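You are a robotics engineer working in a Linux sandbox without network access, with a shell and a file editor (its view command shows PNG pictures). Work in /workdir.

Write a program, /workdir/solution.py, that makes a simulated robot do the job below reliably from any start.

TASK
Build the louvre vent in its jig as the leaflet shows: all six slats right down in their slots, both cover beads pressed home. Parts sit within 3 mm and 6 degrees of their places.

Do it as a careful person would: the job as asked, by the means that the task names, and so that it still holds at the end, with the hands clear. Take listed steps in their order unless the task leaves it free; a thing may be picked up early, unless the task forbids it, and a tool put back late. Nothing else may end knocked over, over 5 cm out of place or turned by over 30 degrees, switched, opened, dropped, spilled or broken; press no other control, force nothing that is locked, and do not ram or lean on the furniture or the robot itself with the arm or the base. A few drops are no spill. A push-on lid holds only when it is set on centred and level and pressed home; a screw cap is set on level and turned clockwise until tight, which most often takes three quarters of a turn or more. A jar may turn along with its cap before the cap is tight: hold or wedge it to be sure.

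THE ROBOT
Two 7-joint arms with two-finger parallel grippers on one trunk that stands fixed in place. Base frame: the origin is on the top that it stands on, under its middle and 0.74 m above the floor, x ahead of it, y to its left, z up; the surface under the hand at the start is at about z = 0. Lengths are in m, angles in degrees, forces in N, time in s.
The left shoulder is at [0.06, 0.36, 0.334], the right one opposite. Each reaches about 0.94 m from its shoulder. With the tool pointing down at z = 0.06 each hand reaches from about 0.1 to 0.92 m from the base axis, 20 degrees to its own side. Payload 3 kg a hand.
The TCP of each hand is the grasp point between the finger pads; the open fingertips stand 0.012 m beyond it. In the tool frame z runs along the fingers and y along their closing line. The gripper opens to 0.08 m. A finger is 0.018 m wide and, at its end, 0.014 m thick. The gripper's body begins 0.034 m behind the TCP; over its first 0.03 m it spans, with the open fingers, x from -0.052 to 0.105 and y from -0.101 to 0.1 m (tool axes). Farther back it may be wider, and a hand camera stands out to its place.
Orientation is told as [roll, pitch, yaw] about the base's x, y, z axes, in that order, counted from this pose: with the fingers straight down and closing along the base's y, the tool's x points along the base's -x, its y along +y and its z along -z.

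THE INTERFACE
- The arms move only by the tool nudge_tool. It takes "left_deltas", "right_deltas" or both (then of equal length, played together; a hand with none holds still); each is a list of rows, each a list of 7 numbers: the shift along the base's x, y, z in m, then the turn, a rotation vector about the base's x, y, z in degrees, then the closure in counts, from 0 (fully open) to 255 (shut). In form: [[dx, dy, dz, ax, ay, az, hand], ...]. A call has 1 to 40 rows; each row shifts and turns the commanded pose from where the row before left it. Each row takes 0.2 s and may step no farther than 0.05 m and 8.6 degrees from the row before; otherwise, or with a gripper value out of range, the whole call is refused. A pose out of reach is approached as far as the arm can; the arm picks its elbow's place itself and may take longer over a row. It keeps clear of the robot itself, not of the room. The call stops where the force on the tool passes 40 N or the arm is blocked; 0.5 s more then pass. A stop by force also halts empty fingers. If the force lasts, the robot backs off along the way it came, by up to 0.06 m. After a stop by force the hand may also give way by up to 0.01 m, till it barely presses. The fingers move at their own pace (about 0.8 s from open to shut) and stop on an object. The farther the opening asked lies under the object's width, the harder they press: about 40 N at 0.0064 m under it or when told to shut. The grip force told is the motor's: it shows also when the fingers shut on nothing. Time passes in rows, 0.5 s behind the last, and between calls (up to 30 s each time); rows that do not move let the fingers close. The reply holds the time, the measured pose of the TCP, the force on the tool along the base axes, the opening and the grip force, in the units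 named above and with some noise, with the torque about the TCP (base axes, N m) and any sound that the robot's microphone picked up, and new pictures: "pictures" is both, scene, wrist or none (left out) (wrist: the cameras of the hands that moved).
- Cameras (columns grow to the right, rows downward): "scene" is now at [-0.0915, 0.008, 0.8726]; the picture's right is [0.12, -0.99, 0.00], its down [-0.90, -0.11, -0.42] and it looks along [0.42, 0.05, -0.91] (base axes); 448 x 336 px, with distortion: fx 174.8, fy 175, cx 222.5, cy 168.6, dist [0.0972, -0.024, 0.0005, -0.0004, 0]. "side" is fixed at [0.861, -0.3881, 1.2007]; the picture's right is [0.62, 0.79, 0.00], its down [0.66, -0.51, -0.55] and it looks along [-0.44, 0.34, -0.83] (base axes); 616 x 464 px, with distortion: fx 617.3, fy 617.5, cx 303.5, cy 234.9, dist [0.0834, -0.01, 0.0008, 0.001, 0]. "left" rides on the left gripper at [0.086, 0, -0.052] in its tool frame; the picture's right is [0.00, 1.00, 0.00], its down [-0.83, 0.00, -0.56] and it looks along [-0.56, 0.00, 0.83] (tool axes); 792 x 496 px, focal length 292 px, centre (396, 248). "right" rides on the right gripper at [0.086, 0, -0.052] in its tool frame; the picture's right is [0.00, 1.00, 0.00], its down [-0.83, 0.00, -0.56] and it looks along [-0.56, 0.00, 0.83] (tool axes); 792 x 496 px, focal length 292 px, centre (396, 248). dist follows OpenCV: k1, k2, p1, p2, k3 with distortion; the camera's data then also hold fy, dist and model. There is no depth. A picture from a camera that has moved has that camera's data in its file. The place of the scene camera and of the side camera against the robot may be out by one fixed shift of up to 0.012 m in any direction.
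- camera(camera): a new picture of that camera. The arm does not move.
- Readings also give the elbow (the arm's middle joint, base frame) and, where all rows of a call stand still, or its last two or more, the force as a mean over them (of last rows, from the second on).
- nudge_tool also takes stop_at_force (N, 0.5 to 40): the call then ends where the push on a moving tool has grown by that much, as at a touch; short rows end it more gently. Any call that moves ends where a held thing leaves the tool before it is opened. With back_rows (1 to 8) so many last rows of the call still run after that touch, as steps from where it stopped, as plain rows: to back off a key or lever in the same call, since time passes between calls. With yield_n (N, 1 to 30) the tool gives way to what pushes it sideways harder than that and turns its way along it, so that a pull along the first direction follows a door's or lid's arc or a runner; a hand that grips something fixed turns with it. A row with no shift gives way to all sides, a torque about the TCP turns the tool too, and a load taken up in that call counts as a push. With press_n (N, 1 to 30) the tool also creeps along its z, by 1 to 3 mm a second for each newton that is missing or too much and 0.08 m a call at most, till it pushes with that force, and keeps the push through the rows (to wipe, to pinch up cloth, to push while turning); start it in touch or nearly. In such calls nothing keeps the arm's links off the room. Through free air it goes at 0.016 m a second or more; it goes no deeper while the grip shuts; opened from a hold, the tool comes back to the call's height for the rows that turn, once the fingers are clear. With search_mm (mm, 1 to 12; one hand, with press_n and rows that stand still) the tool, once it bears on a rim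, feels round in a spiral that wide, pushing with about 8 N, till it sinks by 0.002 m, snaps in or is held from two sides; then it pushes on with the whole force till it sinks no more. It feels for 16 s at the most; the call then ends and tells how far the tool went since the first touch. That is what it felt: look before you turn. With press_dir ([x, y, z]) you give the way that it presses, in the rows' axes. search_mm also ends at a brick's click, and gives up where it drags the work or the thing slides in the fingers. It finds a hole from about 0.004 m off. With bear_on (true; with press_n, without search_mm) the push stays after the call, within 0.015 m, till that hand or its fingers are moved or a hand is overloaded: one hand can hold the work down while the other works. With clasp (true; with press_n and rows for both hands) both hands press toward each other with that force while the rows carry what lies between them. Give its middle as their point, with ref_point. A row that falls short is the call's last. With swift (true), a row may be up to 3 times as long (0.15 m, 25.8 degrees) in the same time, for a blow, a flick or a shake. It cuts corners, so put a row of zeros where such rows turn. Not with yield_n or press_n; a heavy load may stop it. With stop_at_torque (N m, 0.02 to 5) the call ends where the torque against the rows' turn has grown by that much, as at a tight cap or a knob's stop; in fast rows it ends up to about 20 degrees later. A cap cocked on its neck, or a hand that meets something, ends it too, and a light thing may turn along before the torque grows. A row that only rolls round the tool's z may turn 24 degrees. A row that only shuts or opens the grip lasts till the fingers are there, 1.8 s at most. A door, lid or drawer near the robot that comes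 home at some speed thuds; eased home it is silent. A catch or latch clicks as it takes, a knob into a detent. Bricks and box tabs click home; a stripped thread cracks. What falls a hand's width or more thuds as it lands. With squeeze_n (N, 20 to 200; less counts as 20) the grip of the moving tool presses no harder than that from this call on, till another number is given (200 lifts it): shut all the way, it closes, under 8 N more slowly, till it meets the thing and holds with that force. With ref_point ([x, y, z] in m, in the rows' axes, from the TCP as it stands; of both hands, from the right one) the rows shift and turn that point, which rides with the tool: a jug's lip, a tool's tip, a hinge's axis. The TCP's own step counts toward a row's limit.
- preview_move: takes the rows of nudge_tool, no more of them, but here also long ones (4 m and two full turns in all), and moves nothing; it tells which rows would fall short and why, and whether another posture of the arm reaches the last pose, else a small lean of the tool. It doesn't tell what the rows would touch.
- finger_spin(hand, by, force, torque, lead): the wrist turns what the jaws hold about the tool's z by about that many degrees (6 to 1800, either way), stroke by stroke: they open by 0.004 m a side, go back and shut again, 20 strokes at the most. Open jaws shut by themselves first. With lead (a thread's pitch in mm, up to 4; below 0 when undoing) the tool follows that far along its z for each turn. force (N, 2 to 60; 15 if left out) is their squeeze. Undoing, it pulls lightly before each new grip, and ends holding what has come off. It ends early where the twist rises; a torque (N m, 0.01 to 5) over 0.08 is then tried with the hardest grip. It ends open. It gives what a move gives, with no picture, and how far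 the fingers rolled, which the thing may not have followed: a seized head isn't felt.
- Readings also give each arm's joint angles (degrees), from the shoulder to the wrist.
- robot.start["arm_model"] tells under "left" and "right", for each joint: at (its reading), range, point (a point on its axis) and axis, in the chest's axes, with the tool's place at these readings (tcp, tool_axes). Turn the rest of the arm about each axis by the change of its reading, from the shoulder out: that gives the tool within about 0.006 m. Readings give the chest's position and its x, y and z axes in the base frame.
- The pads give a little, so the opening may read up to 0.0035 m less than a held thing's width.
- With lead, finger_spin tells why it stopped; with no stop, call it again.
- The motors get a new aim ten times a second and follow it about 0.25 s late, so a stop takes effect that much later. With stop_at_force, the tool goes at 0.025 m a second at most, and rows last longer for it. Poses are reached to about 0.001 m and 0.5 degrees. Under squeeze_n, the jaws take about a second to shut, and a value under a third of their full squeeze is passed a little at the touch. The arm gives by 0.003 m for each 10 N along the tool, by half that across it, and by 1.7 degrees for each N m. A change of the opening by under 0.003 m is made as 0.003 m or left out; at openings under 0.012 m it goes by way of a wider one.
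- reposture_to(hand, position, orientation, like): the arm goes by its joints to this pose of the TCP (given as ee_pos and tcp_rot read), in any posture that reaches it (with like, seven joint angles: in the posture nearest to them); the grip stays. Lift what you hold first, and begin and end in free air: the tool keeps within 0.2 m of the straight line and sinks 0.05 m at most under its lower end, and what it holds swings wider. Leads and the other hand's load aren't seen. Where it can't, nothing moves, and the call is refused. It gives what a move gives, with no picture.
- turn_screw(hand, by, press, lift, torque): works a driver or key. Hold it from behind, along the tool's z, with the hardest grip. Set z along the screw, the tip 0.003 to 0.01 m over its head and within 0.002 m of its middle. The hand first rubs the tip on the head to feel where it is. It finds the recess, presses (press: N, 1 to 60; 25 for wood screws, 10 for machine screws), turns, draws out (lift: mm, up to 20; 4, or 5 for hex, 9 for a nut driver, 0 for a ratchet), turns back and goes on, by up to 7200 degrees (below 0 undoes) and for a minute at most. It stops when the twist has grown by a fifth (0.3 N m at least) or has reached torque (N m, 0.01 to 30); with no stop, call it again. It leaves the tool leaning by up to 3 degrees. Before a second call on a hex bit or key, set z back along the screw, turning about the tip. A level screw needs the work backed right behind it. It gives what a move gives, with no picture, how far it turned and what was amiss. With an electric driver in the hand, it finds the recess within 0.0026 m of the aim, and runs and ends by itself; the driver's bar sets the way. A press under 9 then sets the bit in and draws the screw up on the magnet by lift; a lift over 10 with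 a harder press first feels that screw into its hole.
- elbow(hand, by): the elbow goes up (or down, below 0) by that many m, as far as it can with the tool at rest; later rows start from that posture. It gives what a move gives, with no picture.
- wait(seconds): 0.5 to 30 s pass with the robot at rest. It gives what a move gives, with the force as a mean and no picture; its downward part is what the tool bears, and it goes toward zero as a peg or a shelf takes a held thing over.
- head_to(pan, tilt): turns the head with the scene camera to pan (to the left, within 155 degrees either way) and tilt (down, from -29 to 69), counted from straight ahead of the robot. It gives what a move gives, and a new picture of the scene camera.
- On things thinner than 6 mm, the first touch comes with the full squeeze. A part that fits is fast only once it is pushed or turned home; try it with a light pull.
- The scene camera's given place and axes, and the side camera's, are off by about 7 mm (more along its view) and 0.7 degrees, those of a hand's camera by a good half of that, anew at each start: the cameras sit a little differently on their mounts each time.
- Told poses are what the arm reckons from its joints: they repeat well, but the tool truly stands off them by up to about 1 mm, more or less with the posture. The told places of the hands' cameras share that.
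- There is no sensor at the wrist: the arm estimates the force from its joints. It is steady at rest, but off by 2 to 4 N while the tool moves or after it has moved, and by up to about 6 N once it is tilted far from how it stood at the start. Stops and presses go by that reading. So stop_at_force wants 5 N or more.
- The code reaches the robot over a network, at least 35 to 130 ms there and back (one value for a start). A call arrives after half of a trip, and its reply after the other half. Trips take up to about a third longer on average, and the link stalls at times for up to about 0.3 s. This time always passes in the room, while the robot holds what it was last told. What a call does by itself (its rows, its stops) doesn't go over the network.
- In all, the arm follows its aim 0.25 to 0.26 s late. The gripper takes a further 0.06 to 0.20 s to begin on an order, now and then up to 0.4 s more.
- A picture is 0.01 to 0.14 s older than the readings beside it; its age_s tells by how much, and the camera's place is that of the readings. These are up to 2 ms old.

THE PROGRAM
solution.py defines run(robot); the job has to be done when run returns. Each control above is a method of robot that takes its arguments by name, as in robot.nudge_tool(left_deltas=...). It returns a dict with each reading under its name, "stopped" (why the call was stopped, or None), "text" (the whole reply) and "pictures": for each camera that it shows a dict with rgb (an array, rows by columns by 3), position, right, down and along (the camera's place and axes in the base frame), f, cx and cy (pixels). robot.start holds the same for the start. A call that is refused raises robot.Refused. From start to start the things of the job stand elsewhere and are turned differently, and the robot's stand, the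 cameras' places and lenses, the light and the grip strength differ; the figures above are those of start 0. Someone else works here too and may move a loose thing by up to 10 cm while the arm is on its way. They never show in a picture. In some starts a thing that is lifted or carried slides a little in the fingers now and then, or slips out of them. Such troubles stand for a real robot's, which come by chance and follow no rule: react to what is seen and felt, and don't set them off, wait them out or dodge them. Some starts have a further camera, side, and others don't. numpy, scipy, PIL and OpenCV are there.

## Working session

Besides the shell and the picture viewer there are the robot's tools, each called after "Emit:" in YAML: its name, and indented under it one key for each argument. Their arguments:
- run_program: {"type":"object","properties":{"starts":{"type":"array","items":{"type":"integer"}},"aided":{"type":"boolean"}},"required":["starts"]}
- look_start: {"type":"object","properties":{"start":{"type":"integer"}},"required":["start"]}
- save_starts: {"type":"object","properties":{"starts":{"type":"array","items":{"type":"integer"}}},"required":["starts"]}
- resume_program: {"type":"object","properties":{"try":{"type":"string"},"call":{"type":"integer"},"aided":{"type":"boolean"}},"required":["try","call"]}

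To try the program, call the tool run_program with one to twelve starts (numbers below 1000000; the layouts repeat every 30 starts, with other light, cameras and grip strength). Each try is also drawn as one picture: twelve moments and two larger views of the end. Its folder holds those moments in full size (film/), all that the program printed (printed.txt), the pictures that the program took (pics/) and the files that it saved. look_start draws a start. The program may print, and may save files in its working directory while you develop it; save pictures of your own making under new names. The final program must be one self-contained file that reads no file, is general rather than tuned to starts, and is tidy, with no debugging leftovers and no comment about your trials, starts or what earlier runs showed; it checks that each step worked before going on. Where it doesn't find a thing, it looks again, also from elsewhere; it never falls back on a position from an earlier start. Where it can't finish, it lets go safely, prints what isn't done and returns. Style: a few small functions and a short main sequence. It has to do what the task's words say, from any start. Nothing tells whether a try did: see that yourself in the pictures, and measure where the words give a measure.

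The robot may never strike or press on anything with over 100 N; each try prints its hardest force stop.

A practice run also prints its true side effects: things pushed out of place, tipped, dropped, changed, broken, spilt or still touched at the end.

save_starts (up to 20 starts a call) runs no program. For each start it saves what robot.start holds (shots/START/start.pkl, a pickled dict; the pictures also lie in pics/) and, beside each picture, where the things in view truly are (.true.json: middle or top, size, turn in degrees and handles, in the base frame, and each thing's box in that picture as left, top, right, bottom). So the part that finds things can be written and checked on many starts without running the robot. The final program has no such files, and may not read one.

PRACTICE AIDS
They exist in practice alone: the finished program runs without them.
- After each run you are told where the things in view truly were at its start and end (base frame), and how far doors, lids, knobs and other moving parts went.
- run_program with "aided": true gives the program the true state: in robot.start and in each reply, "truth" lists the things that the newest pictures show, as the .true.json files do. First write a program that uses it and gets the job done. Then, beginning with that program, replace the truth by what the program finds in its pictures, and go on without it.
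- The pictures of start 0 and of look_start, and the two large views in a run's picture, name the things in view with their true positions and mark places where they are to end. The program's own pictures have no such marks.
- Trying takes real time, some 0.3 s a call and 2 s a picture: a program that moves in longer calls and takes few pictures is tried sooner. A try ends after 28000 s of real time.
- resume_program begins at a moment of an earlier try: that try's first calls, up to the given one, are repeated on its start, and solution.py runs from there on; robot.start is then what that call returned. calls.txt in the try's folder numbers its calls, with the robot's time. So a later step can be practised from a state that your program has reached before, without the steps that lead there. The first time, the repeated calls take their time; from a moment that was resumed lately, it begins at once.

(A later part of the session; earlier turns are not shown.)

```bash
cd /workdir; python3 -c "
import json,pickle,glob
for s in range(30):
    d=pickle.load(open(f'shots/{s}/start.pkl','rb'))
    T={}
    for f in glob.glob(f'shots/{s}/pics/*.true.json'):
        for x in json.load(open(f))['things']:
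            if 'centre' not in x or 'size' not in x: 
                print('   ODD', x); continue
            T[(x['name'],tuple(x['centre']))]=x
    t=list(T.values())
    print(s, list(d['pictures']), d['left_ee_pos'], d['right_ee_pos'], [l for l in d['text'].split('\n') if 'head' in l], d['pictures']['scene']['position'], d['pictures']['scene']['rgb'].shape, d['pictures']['left']['rgb'].shape, d['pictures']['left']['f'])
    for x in t:
        if x['name'] not in ('louvre slat',): print('   ',x['name'],x['centre'],x['size'],x['yaw'],x['tilt'])
    print('    slats',sorted([ (x['centre'][1],x['yaw']) for x in t if x['name']=='louvre slat']), set(tuple(x['size']) for x in t if x['name']=='louvre slat'))
"
```

```text
0 ['scene', 'right', 'left', 'side'] [0.5264, 0.3332, 0.3634] [0.5315, -0.1614, 0.3471] ['head pan, tilt: [6.7, 65.1]'] [-0.0915  0.008   0.8726] (336, 448, 3) (496, 792, 3) 291.9
    cover bead [0.31, -0.3, 0.033] [0.236, 0.03, 0.02] 0.0 0
    cover bead [0.31, 0.44, 0.033] [0.236, 0.03, 0.02] 0.0 0
    louvre vent leaflet [0.564, 0.061, 0.133] [0.42, 0.193, 0.265] -88.0 0
    louvre frame [0.31, 0.07, 0.038] [0.236, 0.178, 0.036] -90.0 0
    slats [(-0.225, -90.0), (-0.175, -90.0), (-0.125, -90.0), (0.265, -90.0), (0.315, -90.0), (0.365, -90.0)] {(0.006, 0.131, 0.04)}
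1 ['scene', 'right', 'left', 'side'] [0.5919, 0.2927, 0.3375] [0.6075, -0.2789, 0.3637] [] [0.1083 0.1048 1.0724] (336, 448, 3) (496, 792, 3) 291.9
    cover bead [0.31, -0.35, 0.033] [0.236, 0.03, 0.02] 0.0 0
    cover bead [0.31, 0.39, 0.033] [0.236, 0.03, 0.02] 0.0 0
    louvre vent leaflet [0.559, -0.038, 0.133] [0.42, 0.193, 0.265] -90.0 0
    slats [(-0.275, -90.0), (-0.225, -90.0), (-0.175, -90.0), (0.215, -90.0), (0.265, -90.0), (0.315, -90.0)] {(0.006, 0.131, 0.04)}
2 ['scene', 'right', 'left', 'side'] [0.5018, 0.2494, 0.3022] [0.5233, -0.1881, 0.2976] [] [-0.015  -0.0437  1.0245] (336, 448, 3) (496, 792, 3) 291.9
    cover bead [0.31, -0.35, 0.033] [0.236, 0.03, 0.02] 0.0 0
    cover bead [0.31, 0.39, 0.033] [0.236, 0.03, 0.02] 0.0 0
    louvre vent leaflet [0.576, -0.082, 0.133] [0.42, 0.193, 0.265] -90.0 0
    louvre frame [0.31, 0.02, 0.038] [0.236, 0.178, 0.036] -90.0 0
    louvre vent kit board [0.31, 0.02, 0.018] [0.86, 0.265, 0.036] -90.0 0
    slats [(-0.275, -90.0), (-0.225, -90.0), (-0.175, -90.0), (0.215, -90.0), (0.265, -90.0), (0.315, -90.0)] {(0.006, 0.131, 0.04)}
   ODD {'name': 'blue buffing cloth', 'centre': [0.351, 0.605, 0.018], 'corners': [[0.471, 0.672, 0.001], [0.215, 0.601, 0.001], [0.232, 0.58, 0.02], [0.495, 0.589, 0.001]], 'top_z': 0.061, 'own_corners': [[0.242, 0.576, 0.001], [0.35, 0.602, 0.001], [0.471, 0.672, 0.001], [0.374, 0.541, 0.001]], 'lies_open': 0.26, 'box': [481, 172, 578, 255]}
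   ODD {'name': 'blue buffing cloth', 'centre': [0.351, 0.605, 0.018], 'corners': [[0.471, 0.672, 0.001], [0.215, 0.601, 0.001], [0.232, 0.58, 0.02], [0.495, 0.589, 0.001]], 'top_z': 0.061, 'own_corners': [[0.242, 0.576, 0.001], [0.35, 0.602, 0.001], [0.471, 0.672, 0.001], [0.374, 0.541, 0.001]], 'lies_open': 0.26, 'box': [-4, 165, 20, 189]}
   ODD {'name': 'blue buffing cloth', 'centre': [0.351, 0.605, 0.018], 'corners': [[0.471, 0.672, 0.001], [0.215, 0.601, 0.001], [0.232, 0.58, 0.02], [0.495, 0.589, 0.001]], 'top_z': 0.061, 'own_corners': [[0.242, 0.576, 0.001], [0.35, 0.602, 0.001], [0.471, 0.672, 0.001], [0.374, 0.541, 0.001]], 'lies_open': 0.26}
   ODD {'name': 'blue buffing cloth', 'centre': [0.351, 0.605, 0.018], 'corners': [[0.471, 0.672, 0.001], [0.215, 0.601, 0.001], [0.232, 0.58, 0.02], [0.495, 0.589, 0.001]], 'top_z': 0.061, 'own_corners': [[0.242, 0.576, 0.001], [0.35, 0.602, 0.001], [0.471, 0.672, 0.001], [0.374, 0.541, 0.001]], 'lies_open': 0.26, 'box': [560, 0, 723, 153]}
3 ['scene', 'right', 'left', 'side'] [0.4707, 0.3277, 0.3267] [0.5195, -0.1895, 0.3333] [] [0.0974 0.0308 1.0551] (336, 448, 3) (496, 792, 3) 291.9
    cover bead [0.36, -0.3, 0.033] [0.236, 0.03, 0.02] 0.0 0
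    cover bead [0.36, 0.44, 0.033] [0.236, 0.03, 0.02] 0.0 0
    louvre vent leaflet [0.643, 0.039, 0.133] [0.42, 0.193, 0.265] -91.0 0
    louvre frame [0.36, 0.07, 0.038] [0.236, 0.178, 0.036] -90.0 0
    louvre vent kit board [0.36, 0.07, 0.018] [0.86, 0.265, 0.036] -90.0 0
    slats [(-0.225, -90.0), (-0.175, -90.0), (-0.125, -90.0), (0.265, -90.0), (0.315, -90.0), (0.365, -90.0)] {(0.006, 0.131, 0.04)}
4 ['scene', 'right', 'left', 'side'] [0.4808, 0.1802, 0.3698] [0.4841, -0.1777, 0.3596] [] [ 0.0246 -0.0159  1.0404] (336, 448, 3) (496, 792, 3) 291.9
    cover bead [0.36, -0.35, 0.033] [0.236, 0.03, 0.02] 0.0 0
    cover bead [0.36, 0.39, 0.033] [0.236, 0.03, 0.02] 0.0 0
    louvre vent leaflet [0.618, 0.072, 0.133] [0.42, 0.193, 0.265] -88.0 0
    louvre frame [0.36, 0.02, 0.038] [0.236, 0.178, 0.036] -90.0 0
    louvre vent kit board [0.36, 0.02, 0.018] [0.86, 0.265, 0.036] -90.0 0
    slats [(-0.275, -90.0), (-0.225, -90.0), (-0.175, -90.0), (0.215, -90.0), (0.265, -90.0), (0.315, -90.0)] {(0.006, 0.131, 0.04)}
5 ['scene', 'right', 'left', 'side'] [0.4917, 0.1968, 0.3601] [0.5167, -0.2262, 0.3712] [] [0.0653 0.0165 1.0544] (336, 448, 3) (496, 792, 3) 291.9
    cover bead [0.31, -0.35, 0.033] [0.236, 0.03, 0.02] 0.0 0
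    cover bead [0.31, 0.39, 0.033] [0.236, 0.03, 0.02] 0.0 0
    louvre vent leaflet [0.58, 0.081, 0.133] [0.42, 0.193, 0.265] -89.0 0
    louvre frame [0.31, 0.02, 0.038] [0.236, 0.178, 0.036] -90.0 0
    louvre vent kit board [0.31, 0.02, 0.018] [0.86, 0.265, 0.036] -90.0 0
    slats [(-0.275, -90.0), (-0.225, -90.0), (-0.175, -90.0), (0.215, -90.0), (0.265, -90.0), (0.315, -90.0)] {(0.006, 0.131, 0.04)}
   ODD {'name': 'blue buffing cloth', 'centre': [0.351, 0.605, 0.018], 'corners': [[0.471, 0.672, 0.001], [0.215, 0.601, 0.001], [0.232, 0.58, 0.02], [0.495, 0.589, 0.001]], 'top_z': 0.061, 'own_corners': [[0.242, 0.576, 0.001], [0.35, 0.602, 0.001], [0.471, 0.672, 0.001], [0.374, 0.541, 0.001]], 'lies_open': 0.26, 'box': [87, 445, 201, 475]}
   ODD {'name': 'blue buffing cloth', 'centre': [0.351, 0.605, 0.018], 'corners': [[0.471, 0.672, 0.001], [0.215, 0.601, 0.001], [0.232, 0.58, 0.02], [0.495, 0.589, 0.001]], 'top_z': 0.061, 'own_corners': [[0.242, 0.576, 0.001], [0.35, 0.602, 0.001], [0.471, 0.672, 0.001], [0.374, 0.541, 0.001]], 'lies_open': 0.26, 'box': [-10, 168, 42, 256]}
   ODD {'name': 'blue buffing cloth', 'centre': [0.351, 0.605, 0.018], 'corners': [[0.471, 0.672, 0.001], [0.215, 0.601, 0.001], [0.232, 0.58, 0.02], [0.495, 0.589, 0.001]], 'top_z': 0.061, 'own_corners': [[0.242, 0.576, 0.001], [0.35, 0.602, 0.001], [0.471, 0.672, 0.001], [0.374, 0.541, 0.001]], 'lies_open': 0.26}
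   ODD {'name': 'blue buffing cloth', 'centre': [0.351, 0.605, 0.018], 'corners': [[0.471, 0.672, 0.001], [0.215, 0.601, 0.001], [0.232, 0.58, 0.02], [0.495, 0.589, 0.001]], 'top_z': 0.061, 'own_corners': [[0.242, 0.576, 0.001], [0.35, 0.602, 0.001], [0.471, 0.672, 0.001], [0.374, 0.541, 0.001]], 'lies_open': 0.26, 'box': [574, 0, 742, 87]}
6 ['scene', 'right', 'left', 'side'] [0.546, 0.3912, 0.2759] [0.6173, -0.1117, 0.368] [] [0.2329 0.0406 1.0798] (336, 448, 3) (496, 792, 3) 291.9
    cover bead [0.36, -0.3, 0.033] [0.236, 0.03, 0.02] 0.0 0
    cover bead [0.36, 0.44, 0.033] [0.236, 0.03, 0.02] 0.0 0
    louvre vent leaflet [0.621, 0.105, 0.133] [0.42, 0.193, 0.265] -91.0 0
    louvre frame [0.36, 0.07, 0.038] [0.236, 0.178, 0.036] -90.0 0
    slats [(-0.225, -90.0), (-0.175, -90.0), (-0.125, -90.0), (0.265, -90.0), (0.315, -90.0), (0.365, -90.0)] {(0.006, 0.131, 0.04)}
7 ['scene', 'right', 'left', 'side'] [0.5438, 0.3952, 0.3124] [0.6894, -0.0304, 0.2703] [] [0.0248 0.0739 1.0616] (336, 448, 3) (496, 792, 3) 291.9
    cover bead [0.31, -0.25, 0.033] [0.236, 0.03, 0.02] 0.0 0
    cover bead [0.31, 0.49, 0.033] [0.236, 0.03, 0.02] 0.0 0
    louvre vent leaflet [0.596, 0.053, 0.133] [0.42, 0.193, 0.265] -90.0 0
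    slats [(-0.175, -90.0), (-0.125, -90.0), (-0.075, -90.0), (0.315, -90.0), (0.365, -90.0), (0.415, -90.0)] {(0.006, 0.131, 0.04)}
8 ['scene', 'right', 'left', 'side'] [0.6273, 0.1923, 0.3643] [0.5768, -0.3169, 0.3516] [] [ 0.2823 -0.0456  1.1203] (336, 448, 3) (496, 792, 3) 291.9
    cover bead [0.31, -0.35, 0.033] [0.236, 0.03, 0.02] 0.0 0
    cover bead [0.31, 0.39, 0.033] [0.236, 0.03, 0.02] 0.0 0
    louvre vent leaflet [0.583, -0.034, 0.133] [0.42, 0.193, 0.265] -85.0 0
    slats [(-0.275, -90.0), (-0.225, -90.0), (-0.175, -90.0), (0.215, -90.0), (0.265, -90.0), (0.315, -90.0)] {(0.006, 0.131, 0.04)}
   ODD {'name': 'blue buffing cloth', 'centre': [0.351, 0.605, 0.018], 'corners': [[0.471, 0.672, 0.001], [0.215, 0.601, 0.001], [0.232, 0.58, 0.02], [0.495, 0.589, 0.001]], 'top_z': 0.061, 'own_corners': [[0.242, 0.576, 0.001], [0.35, 0.602, 0.001], [0.471, 0.672, 0.001], [0.374, 0.541, 0.001]], 'lies_open': 0.26, 'box': [540, 233, 623, 344]}
   ODD {'name': 'blue buffing cloth', 'centre': [0.351, 0.605, 0.018], 'corners': [[0.471, 0.672, 0.001], [0.215, 0.601, 0.001], [0.232, 0.58, 0.02], [0.495, 0.589, 0.001]], 'top_z': 0.061, 'own_corners': [[0.242, 0.576, 0.001], [0.35, 0.602, 0.001], [0.471, 0.672, 0.001], [0.374, 0.541, 0.001]], 'lies_open': 0.26, 'box': [-9, 58, 49, 152]}
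   ODD {'name': 'blue buffing cloth', 'centre': [0.351, 0.605, 0.018], 'corners': [[0.471, 0.672, 0.001], [0.215, 0.601, 0.001], [0.232, 0.58, 0.02], [0.495, 0.589, 0.001]], 'top_z': 0.061, 'own_corners': [[0.242, 0.576, 0.001], [0.35, 0.602, 0.001], [0.471, 0.672, 0.001], [0.374, 0.541, 0.001]], 'lies_open': 0.26}
   ODD {'name': 'blue buffing cloth', 'centre': [0.351, 0.605, 0.018], 'corners': [[0.471, 0.672, 0.001], [0.215, 0.601, 0.001], [0.232, 0.58, 0.02], [0.495, 0.589, 0.001]], 'top_z': 0.061, 'own_corners': [[0.242, 0.576, 0.001], [0.35, 0.602, 0.001], [0.471, 0.672, 0.001], [0.374, 0.541, 0.001]], 'lies_open': 0.26, 'box': [595, 0, 765, 121]}
9 ['scene', 'right', 'left', 'side'] [0.5204, 0.3372, 0.2883] [0.5554, -0.1511, 0.3539] [] [ 0.0646 -0.0717  1.0311] (336, 448, 3) (496, 792, 3) 291.9
    cover bead [0.36, -0.3, 0.033] [0.236, 0.03, 0.02] 0.0 0
    cover bead [0.36, 0.44, 0.033] [0.236, 0.03, 0.02] 0.0 0
    louvre vent leaflet [0.623, 0.024, 0.133] [0.42, 0.193, 0.265] -91.0 0
    louvre frame [0.36, 0.07, 0.038] [0.236, 0.178, 0.036] -90.0 0
    louvre vent kit board [0.36, 0.07, 0.018] [0.86, 0.265, 0.036] -90.0 0
    slats [(-0.225, -90.0), (-0.175, -90.0), (-0.125, -90.0), (0.265, -90.0), (0.315, -90.0), (0.365, -90.0)] {(0.006, 0.131, 0.04)}
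   ODD {'name': 'blue buffing cloth', 'centre': [0.351, 0.555, 0.018], 'corners': [[0.471, 0.622, 0.001], [0.215, 0.551, 0.001], [0.232, 0.53, 0.02], [0.495, 0.539, 0.001]], 'top_z': 0.061, 'own_corners': [[0.242, 0.526, 0.001], [0.35, 0.552, 0.001], [0.471, 0.622, 0.001], [0.374, 0.491, 0.001]], 'lies_open': 0.26, 'box': [168, 460, 201, 471]}
   ODD {'name': 'blue buffing cloth', 'centre': [0.351, 0.555, 0.018], 'corners': [[0.471, 0.622, 0.001], [0.215, 0.551, 0.001], [0.232, 0.53, 0.02], [0.495, 0.539, 0.001]], 'top_z': 0.061, 'own_corners': [[0.242, 0.526, 0.001], [0.35, 0.552, 0.001], [0.471, 0.622, 0.001], [0.374, 0.491, 0.001]], 'lies_open': 0.26, 'box': [7, 215, 46, 296]}
   ODD {'name': 'blue buffing cloth', 'centre': [0.351, 0.555, 0.018], 'corners': [[0.471, 0.622, 0.001], [0.215, 0.551, 0.001], [0.232, 0.53, 0.02], [0.495, 0.539, 0.001]], 'top_z': 0.061, 'own_corners': [[0.242, 0.526, 0.001], [0.35, 0.552, 0.001], [0.471, 0.622, 0.001], [0.374, 0.491, 0.001]], 'lies_open': 0.26}
   ODD {'name': 'blue buffing cloth', 'centre': [0.351, 0.555, 0.018], 'corners': [[0.471, 0.622, 0.001], [0.215, 0.551, 0.001], [0.232, 0.53, 0.02], [0.495, 0.539, 0.001]], 'top_z': 0.061, 'own_corners': [[0.242, 0.526, 0.001], [0.35, 0.552, 0.001], [0.471, 0.622, 0.001], [0.374, 0.491, 0.001]], 'lies_open': 0.26, 'box': [652, 0, 792, 101]}
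10 ['scene', 'right', 'left', 'side'] [0.5441, 0.2608, 0.2696] [0.6108, -0.251, 0.2705] [] [0.1895 0.0338 1.0647] (336, 448, 3) (496, 792, 3) 291.9
    cover bead [0.36, -0.35, 0.033] [0.236, 0.03, 0.02] 0.0 0
    cover bead [0.36, 0.39, 0.033] [0.236, 0.03, 0.02] 0.0 0
    louvre vent leaflet [0.617, 0.058, 0.133] [0.42, 0.193, 0.265] -93.0 0
    louvre frame [0.36, 0.02, 0.038] [0.236, 0.178, 0.036] -90.0 0
    louvre vent kit board [0.36, 0.02, 0.018] [0.86, 0.265, 0.036] -90.0 0
    slats [(-0.275, -90.0), (-0.225, -90.0), (-0.175, -90.0), (0.215, -90.0), (0.265, -90.0), (0.315, -90.0)] {(0.006, 0.131, 0.04)}
11 ['scene', 'right', 'left', 'side'] [0.4872, 0.2826, 0.3207] [0.6518, -0.2206, 0.3026] [] [ 0.0804 -0.0274  1.0292] (336, 448, 3) (496, 792, 3) 291.9
    cover bead [0.36, -0.3, 0.033] [0.236, 0.03, 0.02] 0.0 0
    cover bead [0.36, 0.44, 0.033] [0.236, 0.03, 0.02] 0.0 0
    louvre vent leaflet [0.636, 0.035, 0.133] [0.42, 0.193, 0.265] -94.0 0
    louvre frame [0.36, 0.07, 0.038] [0.236, 0.178, 0.036] -90.0 0
    louvre vent kit board [0.36, 0.07, 0.018] [0.86, 0.265, 0.036] -90.0 0
    slats [(-0.225, -90.0), (-0.175, -90.0), (-0.125, -90.0), (0.265, -90.0), (0.315, -90.0), (0.365, -90.0)] {(0.006, 0.131, 0.04)}
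   ODD {'name': 'blue buffing cloth', 'centre': [0.351, 0.605, 0.018], 'corners': [[0.471, 0.672, 0.001], [0.215, 0.601, 0.001], [0.232, 0.58, 0.02], [0.495, 0.589, 0.001]], 'top_z': 0.061, 'own_corners': [[0.242, 0.576, 0.001], [0.35, 0.602, 0.001], [0.471, 0.672, 0.001], [0.374, 0.541, 0.001]], 'lies_open': 0.26, 'box': [18, 411, 158, 476]}
   ODD {'name': 'blue buffing cloth', 'centre': [0.351, 0.605, 0.018], 'corners': [[0.471, 0.672, 0.001], [0.215, 0.601, 0.001], [0.232, 0.58, 0.02], [0.495, 0.589, 0.001]], 'top_z': 0.061, 'own_corners': [[0.242, 0.576, 0.001], [0.35, 0.602, 0.001], [0.471, 0.672, 0.001], [0.374, 0.541, 0.001]], 'lies_open': 0.26, 'box': [-5, 143, 20, 167]}
   ODD {'name': 'blue buffing cloth', 'centre': [0.351, 0.605, 0.018], 'corners': [[0.471, 0.672, 0.001], [0.215, 0.601, 0.001], [0.232, 0.58, 0.02], [0.495, 0.589, 0.001]], 'top_z': 0.061, 'own_corners': [[0.242, 0.576, 0.001], [0.35, 0.602, 0.001], [0.471, 0.672, 0.001], [0.374, 0.541, 0.001]], 'lies_open': 0.26}
   ODD {'name': 'blue buffing cloth', 'centre': [0.351, 0.605, 0.018], 'corners': [[0.471, 0.672, 0.001], [0.215, 0.601, 0.001], [0.232, 0.58, 0.02], [0.495, 0.589, 0.001]], 'top_z': 0.061, 'own_corners': [[0.242, 0.576, 0.001], [0.35, 0.602, 0.001], [0.471, 0.672, 0.001], [0.374, 0.541, 0.001]], 'lies_open': 0.26, 'box': [581, 0, 772, 172]}
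12 ['scene', 'right', 'left', 'side'] [0.4467, 0.307, 0.3235] [0.6296, -0.1274, 0.2917] [] [0.0604 0.0047 1.0497] (336, 448, 3) (496, 792, 3) 291.9
    cover bead [0.36, -0.3, 0.033] [0.236, 0.03, 0.02] 0.0 0
    cover bead [0.36, 0.44, 0.033] [0.236, 0.03, 0.02] 0.0 0
    louvre vent leaflet [0.632, 0.158, 0.133] [0.42, 0.193, 0.265] -87.0 0
    louvre frame [0.36, 0.07, 0.038] [0.236, 0.178, 0.036] -90.0 0
    louvre vent kit board [0.36, 0.07, 0.018] [0.86, 0.265, 0.036] -90.0 0
    slats [(-0.225, -90.0), (-0.175, -90.0), (-0.125, -90.0), (0.265, -90.0), (0.315, -90.0), (0.365, -90.0)] {(0.006, 0.131, 0.04)}
13 ['scene', 'right', 'left', 'side'] [0.5435, 0.1151, 0.3191] [0.5258, -0.3485, 0.3222] [] [0.0881 0.132  1.0271] (336, 448, 3) (496, 792, 3) 291.9
    cover bead [0.36, -0.45, 0.033] [0.236, 0.03, 0.02] 0.0 0
    cover bead [0.36, 0.29, 0.033] [0.236, 0.03, 0.02] 0.0 0
    louvre vent leaflet [0.64, -0.111, 0.133] [0.42, 0.193, 0.265] -91.0 0
    louvre frame [0.36, -0.08, 0.038] [0.236, 0.178, 0.036] -90.0 0
    louvre vent kit board [0.36, -0.08, 0.018] [0.86, 0.265, 0.036] -90.0 0
    slats [(-0.375, -90.0), (-0.325, -90.0), (-0.275, -90.0), (0.115, -90.0), (0.165, -90.0), (0.215, -90.0)] {(0.006, 0.131, 0.04)}
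14 ['scene', 'right', 'left', 'side'] [0.5403, 0.3381, 0.3446] [0.5399, -0.0824, 0.2894] [] [0.2194 0.0717 1.0782] (336, 448, 3) (496, 792, 3) 291.9
    cover bead [0.36, -0.25, 0.033] [0.236, 0.03, 0.02] 0.0 0
    cover bead [0.36, 0.49, 0.033] [0.236, 0.03, 0.02] 0.0 0
    louvre vent leaflet [0.641, 0.068, 0.133] [0.42, 0.193, 0.265] -93.0 0
    louvre frame [0.36, 0.12, 0.038] [0.236, 0.178, 0.036] -90.0 0
    louvre vent kit board [0.36, 0.12, 0.018] [0.86, 0.265, 0.036] -90.0 0
    slats [(-0.175, -90.0), (-0.125, -90.0), (-0.075, -90.0), (0.315, -90.0), (0.365, -90.0), (0.415, -90.0)] {(0.006, 0.131, 0.04)}
15 ['scene', 'right', 'left', 'side'] [0.6092, 0.3199, 0.3271] [0.6264, -0.2524, 0.3214] [] [ 0.0388 -0.0091  1.0666] (336, 448, 3) (496, 792, 3) 291.9
    cover bead [0.31, -0.35, 0.033] [0.236, 0.03, 0.02] 0.0 0
    cover bead [0.31, 0.39, 0.033] [0.236, 0.03, 0.02] 0.0 0
    louvre vent leaflet [0.569, -0.016, 0.133] [0.42, 0.193, 0.265] -87.0 0
    slats [(-0.275, -90.0), (-0.225, -90.0), (-0.175, -90.0), (0.215, -90.0), (0.265, -90.0), (0.315, -90.0)] {(0.006, 0.131, 0.04)}
16 ['scene', 'right', 'left', 'side'] [0.5633, 0.2827, 0.3638] [0.5485, -0.2526, 0.3311] [] [0.2182 0.0371 1.0751] (336, 448, 3) (496, 792, 3) 291.9
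    cover bead [0.31, -0.35, 0.033] [0.236, 0.03, 0.02] 0.0 0
    cover bead [0.31, 0.39, 0.033] [0.236, 0.03, 0.02] 0.0 0
    louvre vent leaflet [0.567, 0.05, 0.133] [0.42, 0.193, 0.265] -93.0 0
    slats [(-0.275, -90.0), (-0.225, -90.0), (-0.175, -90.0), (0.215, -90.0), (0.265, -90.0), (0.315, -90.0)] {(0.006, 0.131, 0.04)}
17 ['scene', 'right', 'left', 'side'] [0.6131, 0.3251, 0.3059] [0.5352, -0.1788, 0.3582] [] [ 0.028  -0.0159  1.0217] (336, 448, 3) (496, 792, 3) 291.9
    cover bead [0.36, -0.3, 0.033] [0.236, 0.03, 0.02] 0.0 0
    cover bead [0.36, 0.44, 0.033] [0.236, 0.03, 0.02] 0.0 0
    louvre vent leaflet [0.622, 0.041, 0.133] [0.42, 0.193, 0.265] -90.0 0
    louvre frame [0.36, 0.07, 0.038] [0.236, 0.178, 0.036] -90.0 0
    slats [(-0.225, -90.0), (-0.175, -90.0), (-0.125, -90.0), (0.265, -90.0), (0.315, -90.0), (0.365, -90.0)] {(0.006, 0.131, 0.04)}
18 ['scene', 'right', 'left', 'side'] [0.6133, 0.1237, 0.3388] [0.5192, -0.4464, 0.3585] [] [ 0.084  -0.0898  1.0578] (336, 448, 3) (496, 792, 3) 291.9
    cover bead [0.36, -0.45, 0.033] [0.236, 0.03, 0.02] 0.0 0
    cover bead [0.36, 0.29, 0.033] [0.236, 0.03, 0.02] 0.0 0
    louvre vent leaflet [0.616, -0.107, 0.133] [0.42, 0.193, 0.265] -87.0 0
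    louvre frame [0.36, -0.08, 0.038] [0.236, 0.178, 0.036] -90.0 0
    slats [(-0.375, -90.0), (-0.325, -90.0), (-0.275, -90.0), (0.115, -90.0), (0.165, -90.0), (0.215, -90.0)] {(0.006, 0.131, 0.04)}
19 ['scene', 'right', 'left', 'side'] [0.5115, 0.1729, 0.3395] [0.5366, -0.2746, 0.3779] [] [0.134  0.0341 1.0731] (336, 448, 3) (496, 792, 3) 291.9
    cover bead [0.31, -0.35, 0.033] [0.236, 0.03, 0.02] 0.0 0
    cover bead [0.31, 0.39, 0.033] [0.236, 0.03, 0.02] 0.0 0
    louvre vent leaflet [0.58, 0.085, 0.133] [0.42, 0.193, 0.265] -89.0 0
    louvre frame [0.31, 0.02, 0.038] [0.236, 0.178, 0.036] -90.0 0
    louvre vent kit board [0.31, 0.02, 0.018] [0.86, 0.265, 0.036] -90.0 0
    slats [(-0.275, -90.0), (-0.225, -90.0), (-0.175, -90.0), (0.215, -90.0), (0.265, -90.0), (0.315, -90.0)] {(0.006, 0.131, 0.04)}
   ODD {'name': 'blue buffing cloth', 'centre': [0.351, 0.655, 0.018], 'corners': [[0.471, 0.722, 0.001], [0.215, 0.651, 0.001], [0.232, 0.63, 0.02], [0.495, 0.639, 0.001]], 'top_z': 0.061, 'own_corners': [[0.242, 0.626, 0.001], [0.35, 0.652, 0.001], [0.471, 0.722, 0.001], [0.374, 0.591, 0.001]], 'lies_open': 0.26, 'box': [75, 435, 189, 474]}
   ODD {'name': 'blue buffing cloth', 'centre': [0.351, 0.655, 0.018], 'corners': [[0.471, 0.722, 0.001], [0.215, 0.651, 0.001], [0.232, 0.63, 0.02], [0.495, 0.639, 0.001]], 'top_z': 0.061, 'own_corners': [[0.242, 0.626, 0.001], [0.35, 0.652, 0.001], [0.471, 0.722, 0.001], [0.374, 0.591, 0.001]], 'lies_open': 0.26, 'box': [-8, 103, 42, 166]}
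   ODD {'name': 'blue buffing cloth', 'centre': [0.351, 0.655, 0.018], 'corners': [[0.471, 0.722, 0.001], [0.215, 0.651, 0.001], [0.232, 0.63, 0.02], [0.495, 0.639, 0.001]], 'top_z': 0.061, 'own_corners': [[0.242, 0.626, 0.001], [0.35, 0.652, 0.001], [0.471, 0.722, 0.001], [0.374, 0.591, 0.001]], 'lies_open': 0.26}
   ODD {'name': 'blue buffing cloth', 'centre': [0.351, 0.655, 0.018], 'corners': [[0.471, 0.722, 0.001], [0.215, 0.651, 0.001], [0.232, 0.63, 0.02], [0.495, 0.639, 0.001]], 'top_z': 0.061, 'own_corners': [[0.242, 0.626, 0.001], [0.35, 0.652, 0.001], [0.471, 0.722, 0.001], [0.374, 0.591, 0.001]], 'lies_open': 0.26, 'box': [654, 0, 792, 138]}
20 ['scene', 'right', 'left', 'side'] [0.5025, 0.334, 0.275] [0.5783, -0.0727, 0.2991] [] [0.1022 0.0117 1.0472] (336, 448, 3) (496, 792, 3) 291.9
    cover bead [0.36, -0.25, 0.033] [0.236, 0.03, 0.02] 0.0 0
    cover bead [0.36, 0.49, 0.033] [0.236, 0.03, 0.02] 0.0 0
    louvre vent leaflet [0.625, 0.147, 0.133] [0.42, 0.193, 0.265] -89.0 0
    louvre frame [0.36, 0.12, 0.038] [0.236, 0.178, 0.036] -90.0 0
    louvre vent kit board [0.36, 0.12, 0.018] [0.86, 0.265, 0.036] -90.0 0
    slats [(-0.175, -90.0), (-0.125, -90.0), (-0.075, -90.0), (0.315, -90.0), (0.365, -90.0), (0.415, -90.0)] {(0.006, 0.131, 0.04)}
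21 ['scene', 'right', 'left', 'side'] [0.5936, 0.2021, 0.3368] [0.5162, -0.1694, 0.327] [] [-0.0068  0.079   1.0486] (336, 448, 3) (496, 792, 3) 291.9
    cover bead [0.31, -0.35, 0.033] [0.236, 0.03, 0.02] 0.0 0
    cover bead [0.31, 0.39, 0.033] [0.236, 0.03, 0.02] 0.0 0
    louvre vent leaflet [0.574, -0.019, 0.133] [0.42, 0.193, 0.265] -86.0 0
    louvre frame [0.31, 0.02, 0.038] [0.236, 0.178, 0.036] -90.0 0
    louvre vent kit board [0.31, 0.02, 0.018] [0.86, 0.265, 0.036] -90.0 0
    slats [(-0.275, -90.0), (-0.225, -90.0), (-0.175, -90.0), (0.215, -90.0), (0.265, -90.0), (0.315, -90.0)] {(0.006, 0.131, 0.04)}
22 ['scene', 'right', 'left', 'side'] [0.5663, 0.2225, 0.2967] [0.5373, -0.2515, 0.3057] ['head pan, tilt: [1.2, 65.0]'] [-0.0908  0.0015  0.8726] (336, 448, 3) (496, 792, 3) 291.9
    cover bead [0.31, -0.35, 0.033] [0.236, 0.03, 0.02] 0.0 0
    cover bead [0.31, 0.39, 0.033] [0.236, 0.03, 0.02] 0.0 0
    louvre vent leaflet [0.569, -0.029, 0.133] [0.42, 0.193, 0.265] -92.0 0
    louvre frame [0.31, 0.02, 0.038] [0.236, 0.178, 0.036] -90.0 0
    louvre vent kit board [0.31, 0.02, 0.018] [0.86, 0.265, 0.036] -90.0 0
    slats [(-0.275, -90.0), (-0.225, -90.0), (-0.175, -90.0), (0.215, -90.0), (0.265, -90.0), (0.315, -90.0)] {(0.006, 0.131, 0.04)}
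23 ['scene', 'right', 'left', 'side'] [0.6043, 0.2557, 0.3455] [0.6358, -0.2068, 0.366] [] [0.0184 0.0586 1.0249] (336, 448, 3) (496, 792, 3) 291.9
    cover bead [0.36, -0.35, 0.033] [0.236, 0.03, 0.02] 0.0 0
    cover bead [0.36, 0.39, 0.033] [0.236, 0.03, 0.02] 0.0 0
    louvre vent leaflet [0.629, 0.073, 0.133] [0.42, 0.193, 0.265] -90.0 0
    slats [(-0.275, -90.0), (-0.225, -90.0), (-0.175, -90.0), (0.215, -90.0), (0.265, -90.0), (0.315, -90.0)] {(0.006, 0.131, 0.04)}
24 ['scene', 'right', 'left', 'side'] [0.5299, 0.1795, 0.2847] [0.5774, -0.3274, 0.3077] [] [-3.0000e-04  7.7000e-02  1.0238e+00] (336, 448, 3) (496, 792, 3) 291.9
    cover bead [0.31, -0.35, 0.033] [0.236, 0.03, 0.02] 0.0 0
    cover bead [0.31, 0.39, 0.033] [0.236, 0.03, 0.02] 0.0 0
    louvre vent leaflet [0.568, -0.064, 0.133] [0.42, 0.193, 0.265] -93.0 0
    louvre frame [0.31, 0.02, 0.038] [0.236, 0.178, 0.036] -90.0 0
    louvre vent kit board [0.31, 0.02, 0.018] [0.86, 0.265, 0.036] -90.0 0
    slats [(-0.275, -90.0), (-0.225, -90.0), (-0.175, -90.0), (0.215, -90.0), (0.265, -90.0), (0.315, -90.0)] {(0.006, 0.131, 0.04)}
25 ['scene', 'right', 'left', 'side'] [0.5346, 0.3524, 0.3421] [0.5914, -0.1646, 0.3349] [] [ 0.1226 -0.1971  1.0209] (336, 448, 3) (496, 792, 3) 291.9
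    cover bead [0.36, -0.3, 0.033] [0.236, 0.03, 0.02] 0.0 0
    cover bead [0.36, 0.44, 0.033] [0.236, 0.03, 0.02] 0.0 0
    louvre vent leaflet [0.638, 0.13, 0.133] [0.42, 0.193, 0.265] -88.0 0
    louvre frame [0.36, 0.07, 0.038] [0.236, 0.178, 0.036] -90.0 0
    slats [(-0.225, -90.0), (-0.175, -90.0), (-0.125, -90.0), (0.265, -90.0), (0.315, -90.0), (0.365, -90.0)] {(0.006, 0.131, 0.04)}
   ODD {'name': 'blue buffing cloth', 'centre': [0.351, 0.605, 0.018], 'corners': [[0.471, 0.672, 0.001], [0.215, 0.601, 0.001], [0.232, 0.58, 0.02], [0.495, 0.589, 0.001]], 'top_z': 0.061, 'own_corners': [[0.242, 0.576, 0.001], [0.35, 0.602, 0.001], [0.471, 0.672, 0.001], [0.374, 0.541, 0.001]], 'lies_open': 0.26, 'box': [120, 416, 237, 473]}
   ODD {'name': 'blue buffing cloth', 'centre': [0.351, 0.605, 0.018], 'corners': [[0.471, 0.672, 0.001], [0.215, 0.601, 0.001], [0.232, 0.58, 0.02], [0.495, 0.589, 0.001]], 'top_z': 0.061, 'own_corners': [[0.242, 0.576, 0.001], [0.35, 0.602, 0.001], [0.471, 0.672, 0.001], [0.374, 0.541, 0.001]], 'lies_open': 0.26, 'box': [4, 60, 75, 159]}
   ODD {'name': 'blue buffing cloth', 'centre': [0.351, 0.605, 0.018], 'corners': [[0.471, 0.672, 0.001], [0.215, 0.601, 0.001], [0.232, 0.58, 0.02], [0.495, 0.589, 0.001]], 'top_z': 0.061, 'own_corners': [[0.242, 0.576, 0.001], [0.35, 0.602, 0.001], [0.471, 0.672, 0.001], [0.374, 0.541, 0.001]], 'lies_open': 0.26}
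   ODD {'name': 'blue buffing cloth', 'centre': [0.351, 0.605, 0.018], 'corners': [[0.471, 0.672, 0.001], [0.215, 0.601, 0.001], [0.232, 0.58, 0.02], [0.495, 0.589, 0.001]], 'top_z': 0.061, 'own_corners': [[0.242, 0.576, 0.001], [0.35, 0.602, 0.001], [0.471, 0.672, 0.001], [0.374, 0.541, 0.001]], 'lies_open': 0.26, 'box': [629, 0, 728, 43]}
26 ['scene', 'right', 'left', 'side'] [0.5837, 0.3603, 0.2981] [0.5469, -0.1205, 0.289] [] [0.1175 0.0046 1.0476] (336, 448, 3) (496, 792, 3) 291.9
    cover bead [0.36, -0.3, 0.033] [0.236, 0.03, 0.02] 0.0 0
    cover bead [0.36, 0.44, 0.033] [0.236, 0.03, 0.02] 0.0 0
    louvre vent leaflet [0.636, 0.098, 0.133] [0.42, 0.193, 0.265] -92.0 0
    louvre frame [0.36, 0.07, 0.038] [0.236, 0.178, 0.036] -90.0 0
    louvre vent kit board [0.36, 0.07, 0.018] [0.86, 0.265, 0.036] -90.0 0
    slats [(-0.225, -90.0), (-0.175, -90.0), (-0.125, -90.0), (0.265, -90.0), (0.315, -90.0), (0.365, -90.0)] {(0.006, 0.131, 0.04)}
27 ['scene', 'right', 'left', 'side'] [0.6124, 0.3083, 0.3695] [0.627, -0.1655, 0.3464] [] [0.054  0.0734 1.0332] (336, 448, 3) (496, 792, 3) 291.9
    cover bead [0.36, -0.3, 0.033] [0.236, 0.03, 0.02] 0.0 0
    cover bead [0.36, 0.44, 0.033] [0.236, 0.03, 0.02] 0.0 0
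    louvre vent leaflet [0.641, 0.152, 0.133] [0.42, 0.193, 0.265] -91.0 0
    slats [(-0.225, -90.0), (-0.175, -90.0), (-0.125, -90.0), (0.265, -90.0), (0.315, -90.0), (0.365, -90.0)] {(0.006, 0.131, 0.04)}
28 ['scene', 'right', 'left', 'side'] [0.6351, 0.0674, 0.298] [0.4535, -0.3684, 0.3195] [] [ 0.0544 -0.064   1.0516] (336, 448, 3) (496, 792, 3) 291.9
    cover bead [0.31, -0.45, 0.033] [0.236, 0.03, 0.02] 0.0 0
    cover bead [0.31, 0.29, 0.033] [0.236, 0.03, 0.02] 0.0 0
    louvre vent leaflet [0.571, -0.043, 0.133] [0.42, 0.193, 0.265] -93.0 0
    louvre frame [0.31, -0.08, 0.038] [0.236, 0.178, 0.036] -90.0 0
    louvre vent kit board [0.31, -0.08, 0.018] [0.86, 0.265, 0.036] -90.0 0
    slats [(-0.375, -90.0), (-0.325, -90.0), (-0.275, -90.0), (0.115, -90.0), (0.165, -90.0), (0.215, -90.0)] {(0.006, 0.131, 0.04)}
29 ['scene', 'right', 'left', 'side'] [0.5187, 0.3117, 0.3209] [0.5389, -0.1351, 0.2776] [] [0.0797 0.0065 1.4097] (336, 448, 3) (496, 792, 3) 291.9
    cover bead [0.36, -0.3, 0.033] [0.236, 0.03, 0.02] 0.0 0
    cover bead [0.36, 0.44, 0.033] [0.236, 0.03, 0.02] 0.0 0
    louvre vent leaflet [0.642, 0.096, 0.133] [0.42, 0.193, 0.265] -91.0 0
    louvre frame [0.36, 0.07, 0.038] [0.236, 0.178, 0.036] -90.0 0
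    louvre vent kit board [0.36, 0.07, 0.018] [0.86, 0.265, 0.036] -90.0 0
    slats [(-0.225, -90.0), (-0.175, -90.0), (-0.125, -90.0), (0.265, -90.0), (0.315, -90.0), (0.365, -90.0)] {(0.006, 0.131, 0.04)}
```

```bash
cd /workdir; mkdir -p dev; cat > dev/mont.py <<'E'
import sys,cv2,numpy as np,pickle
cam=sys.argv[1]; ss=[int(a) for a in sys.argv[3:]]; out=sys.argv[2]
ims=[]
for s in ss:
    d=pickle.load(open(f'/workdir/shots/{s}/start.pkl','rb'))
    im=d['pictures'][cam]['rgb'][...,::-1].copy()
    im=cv2.resize(im,(616,464)) if cam!='scene' else im
    cv2.putText(im,str(s),(5,25),0,0.9,(0,255,255),2)
    ims.append(im)
n=3 if cam!='scene' else 4
while len(ims)%n: ims.append(ims[0]*0)
cv2.imwrite(out,np.vstack([np.hstack(ims[i:i+n]) for i in range(0,len(ims),n)]))
E
python3 dev/mont.py side dev/m_side.png 0 1 2 3 4 5 6 7 8; python3 dev/mont.py scene dev/m_scene.png 0 1 2 3 4 5 6 7 8 9 10 11 12 13 14 15
```

```text
(no output)
```

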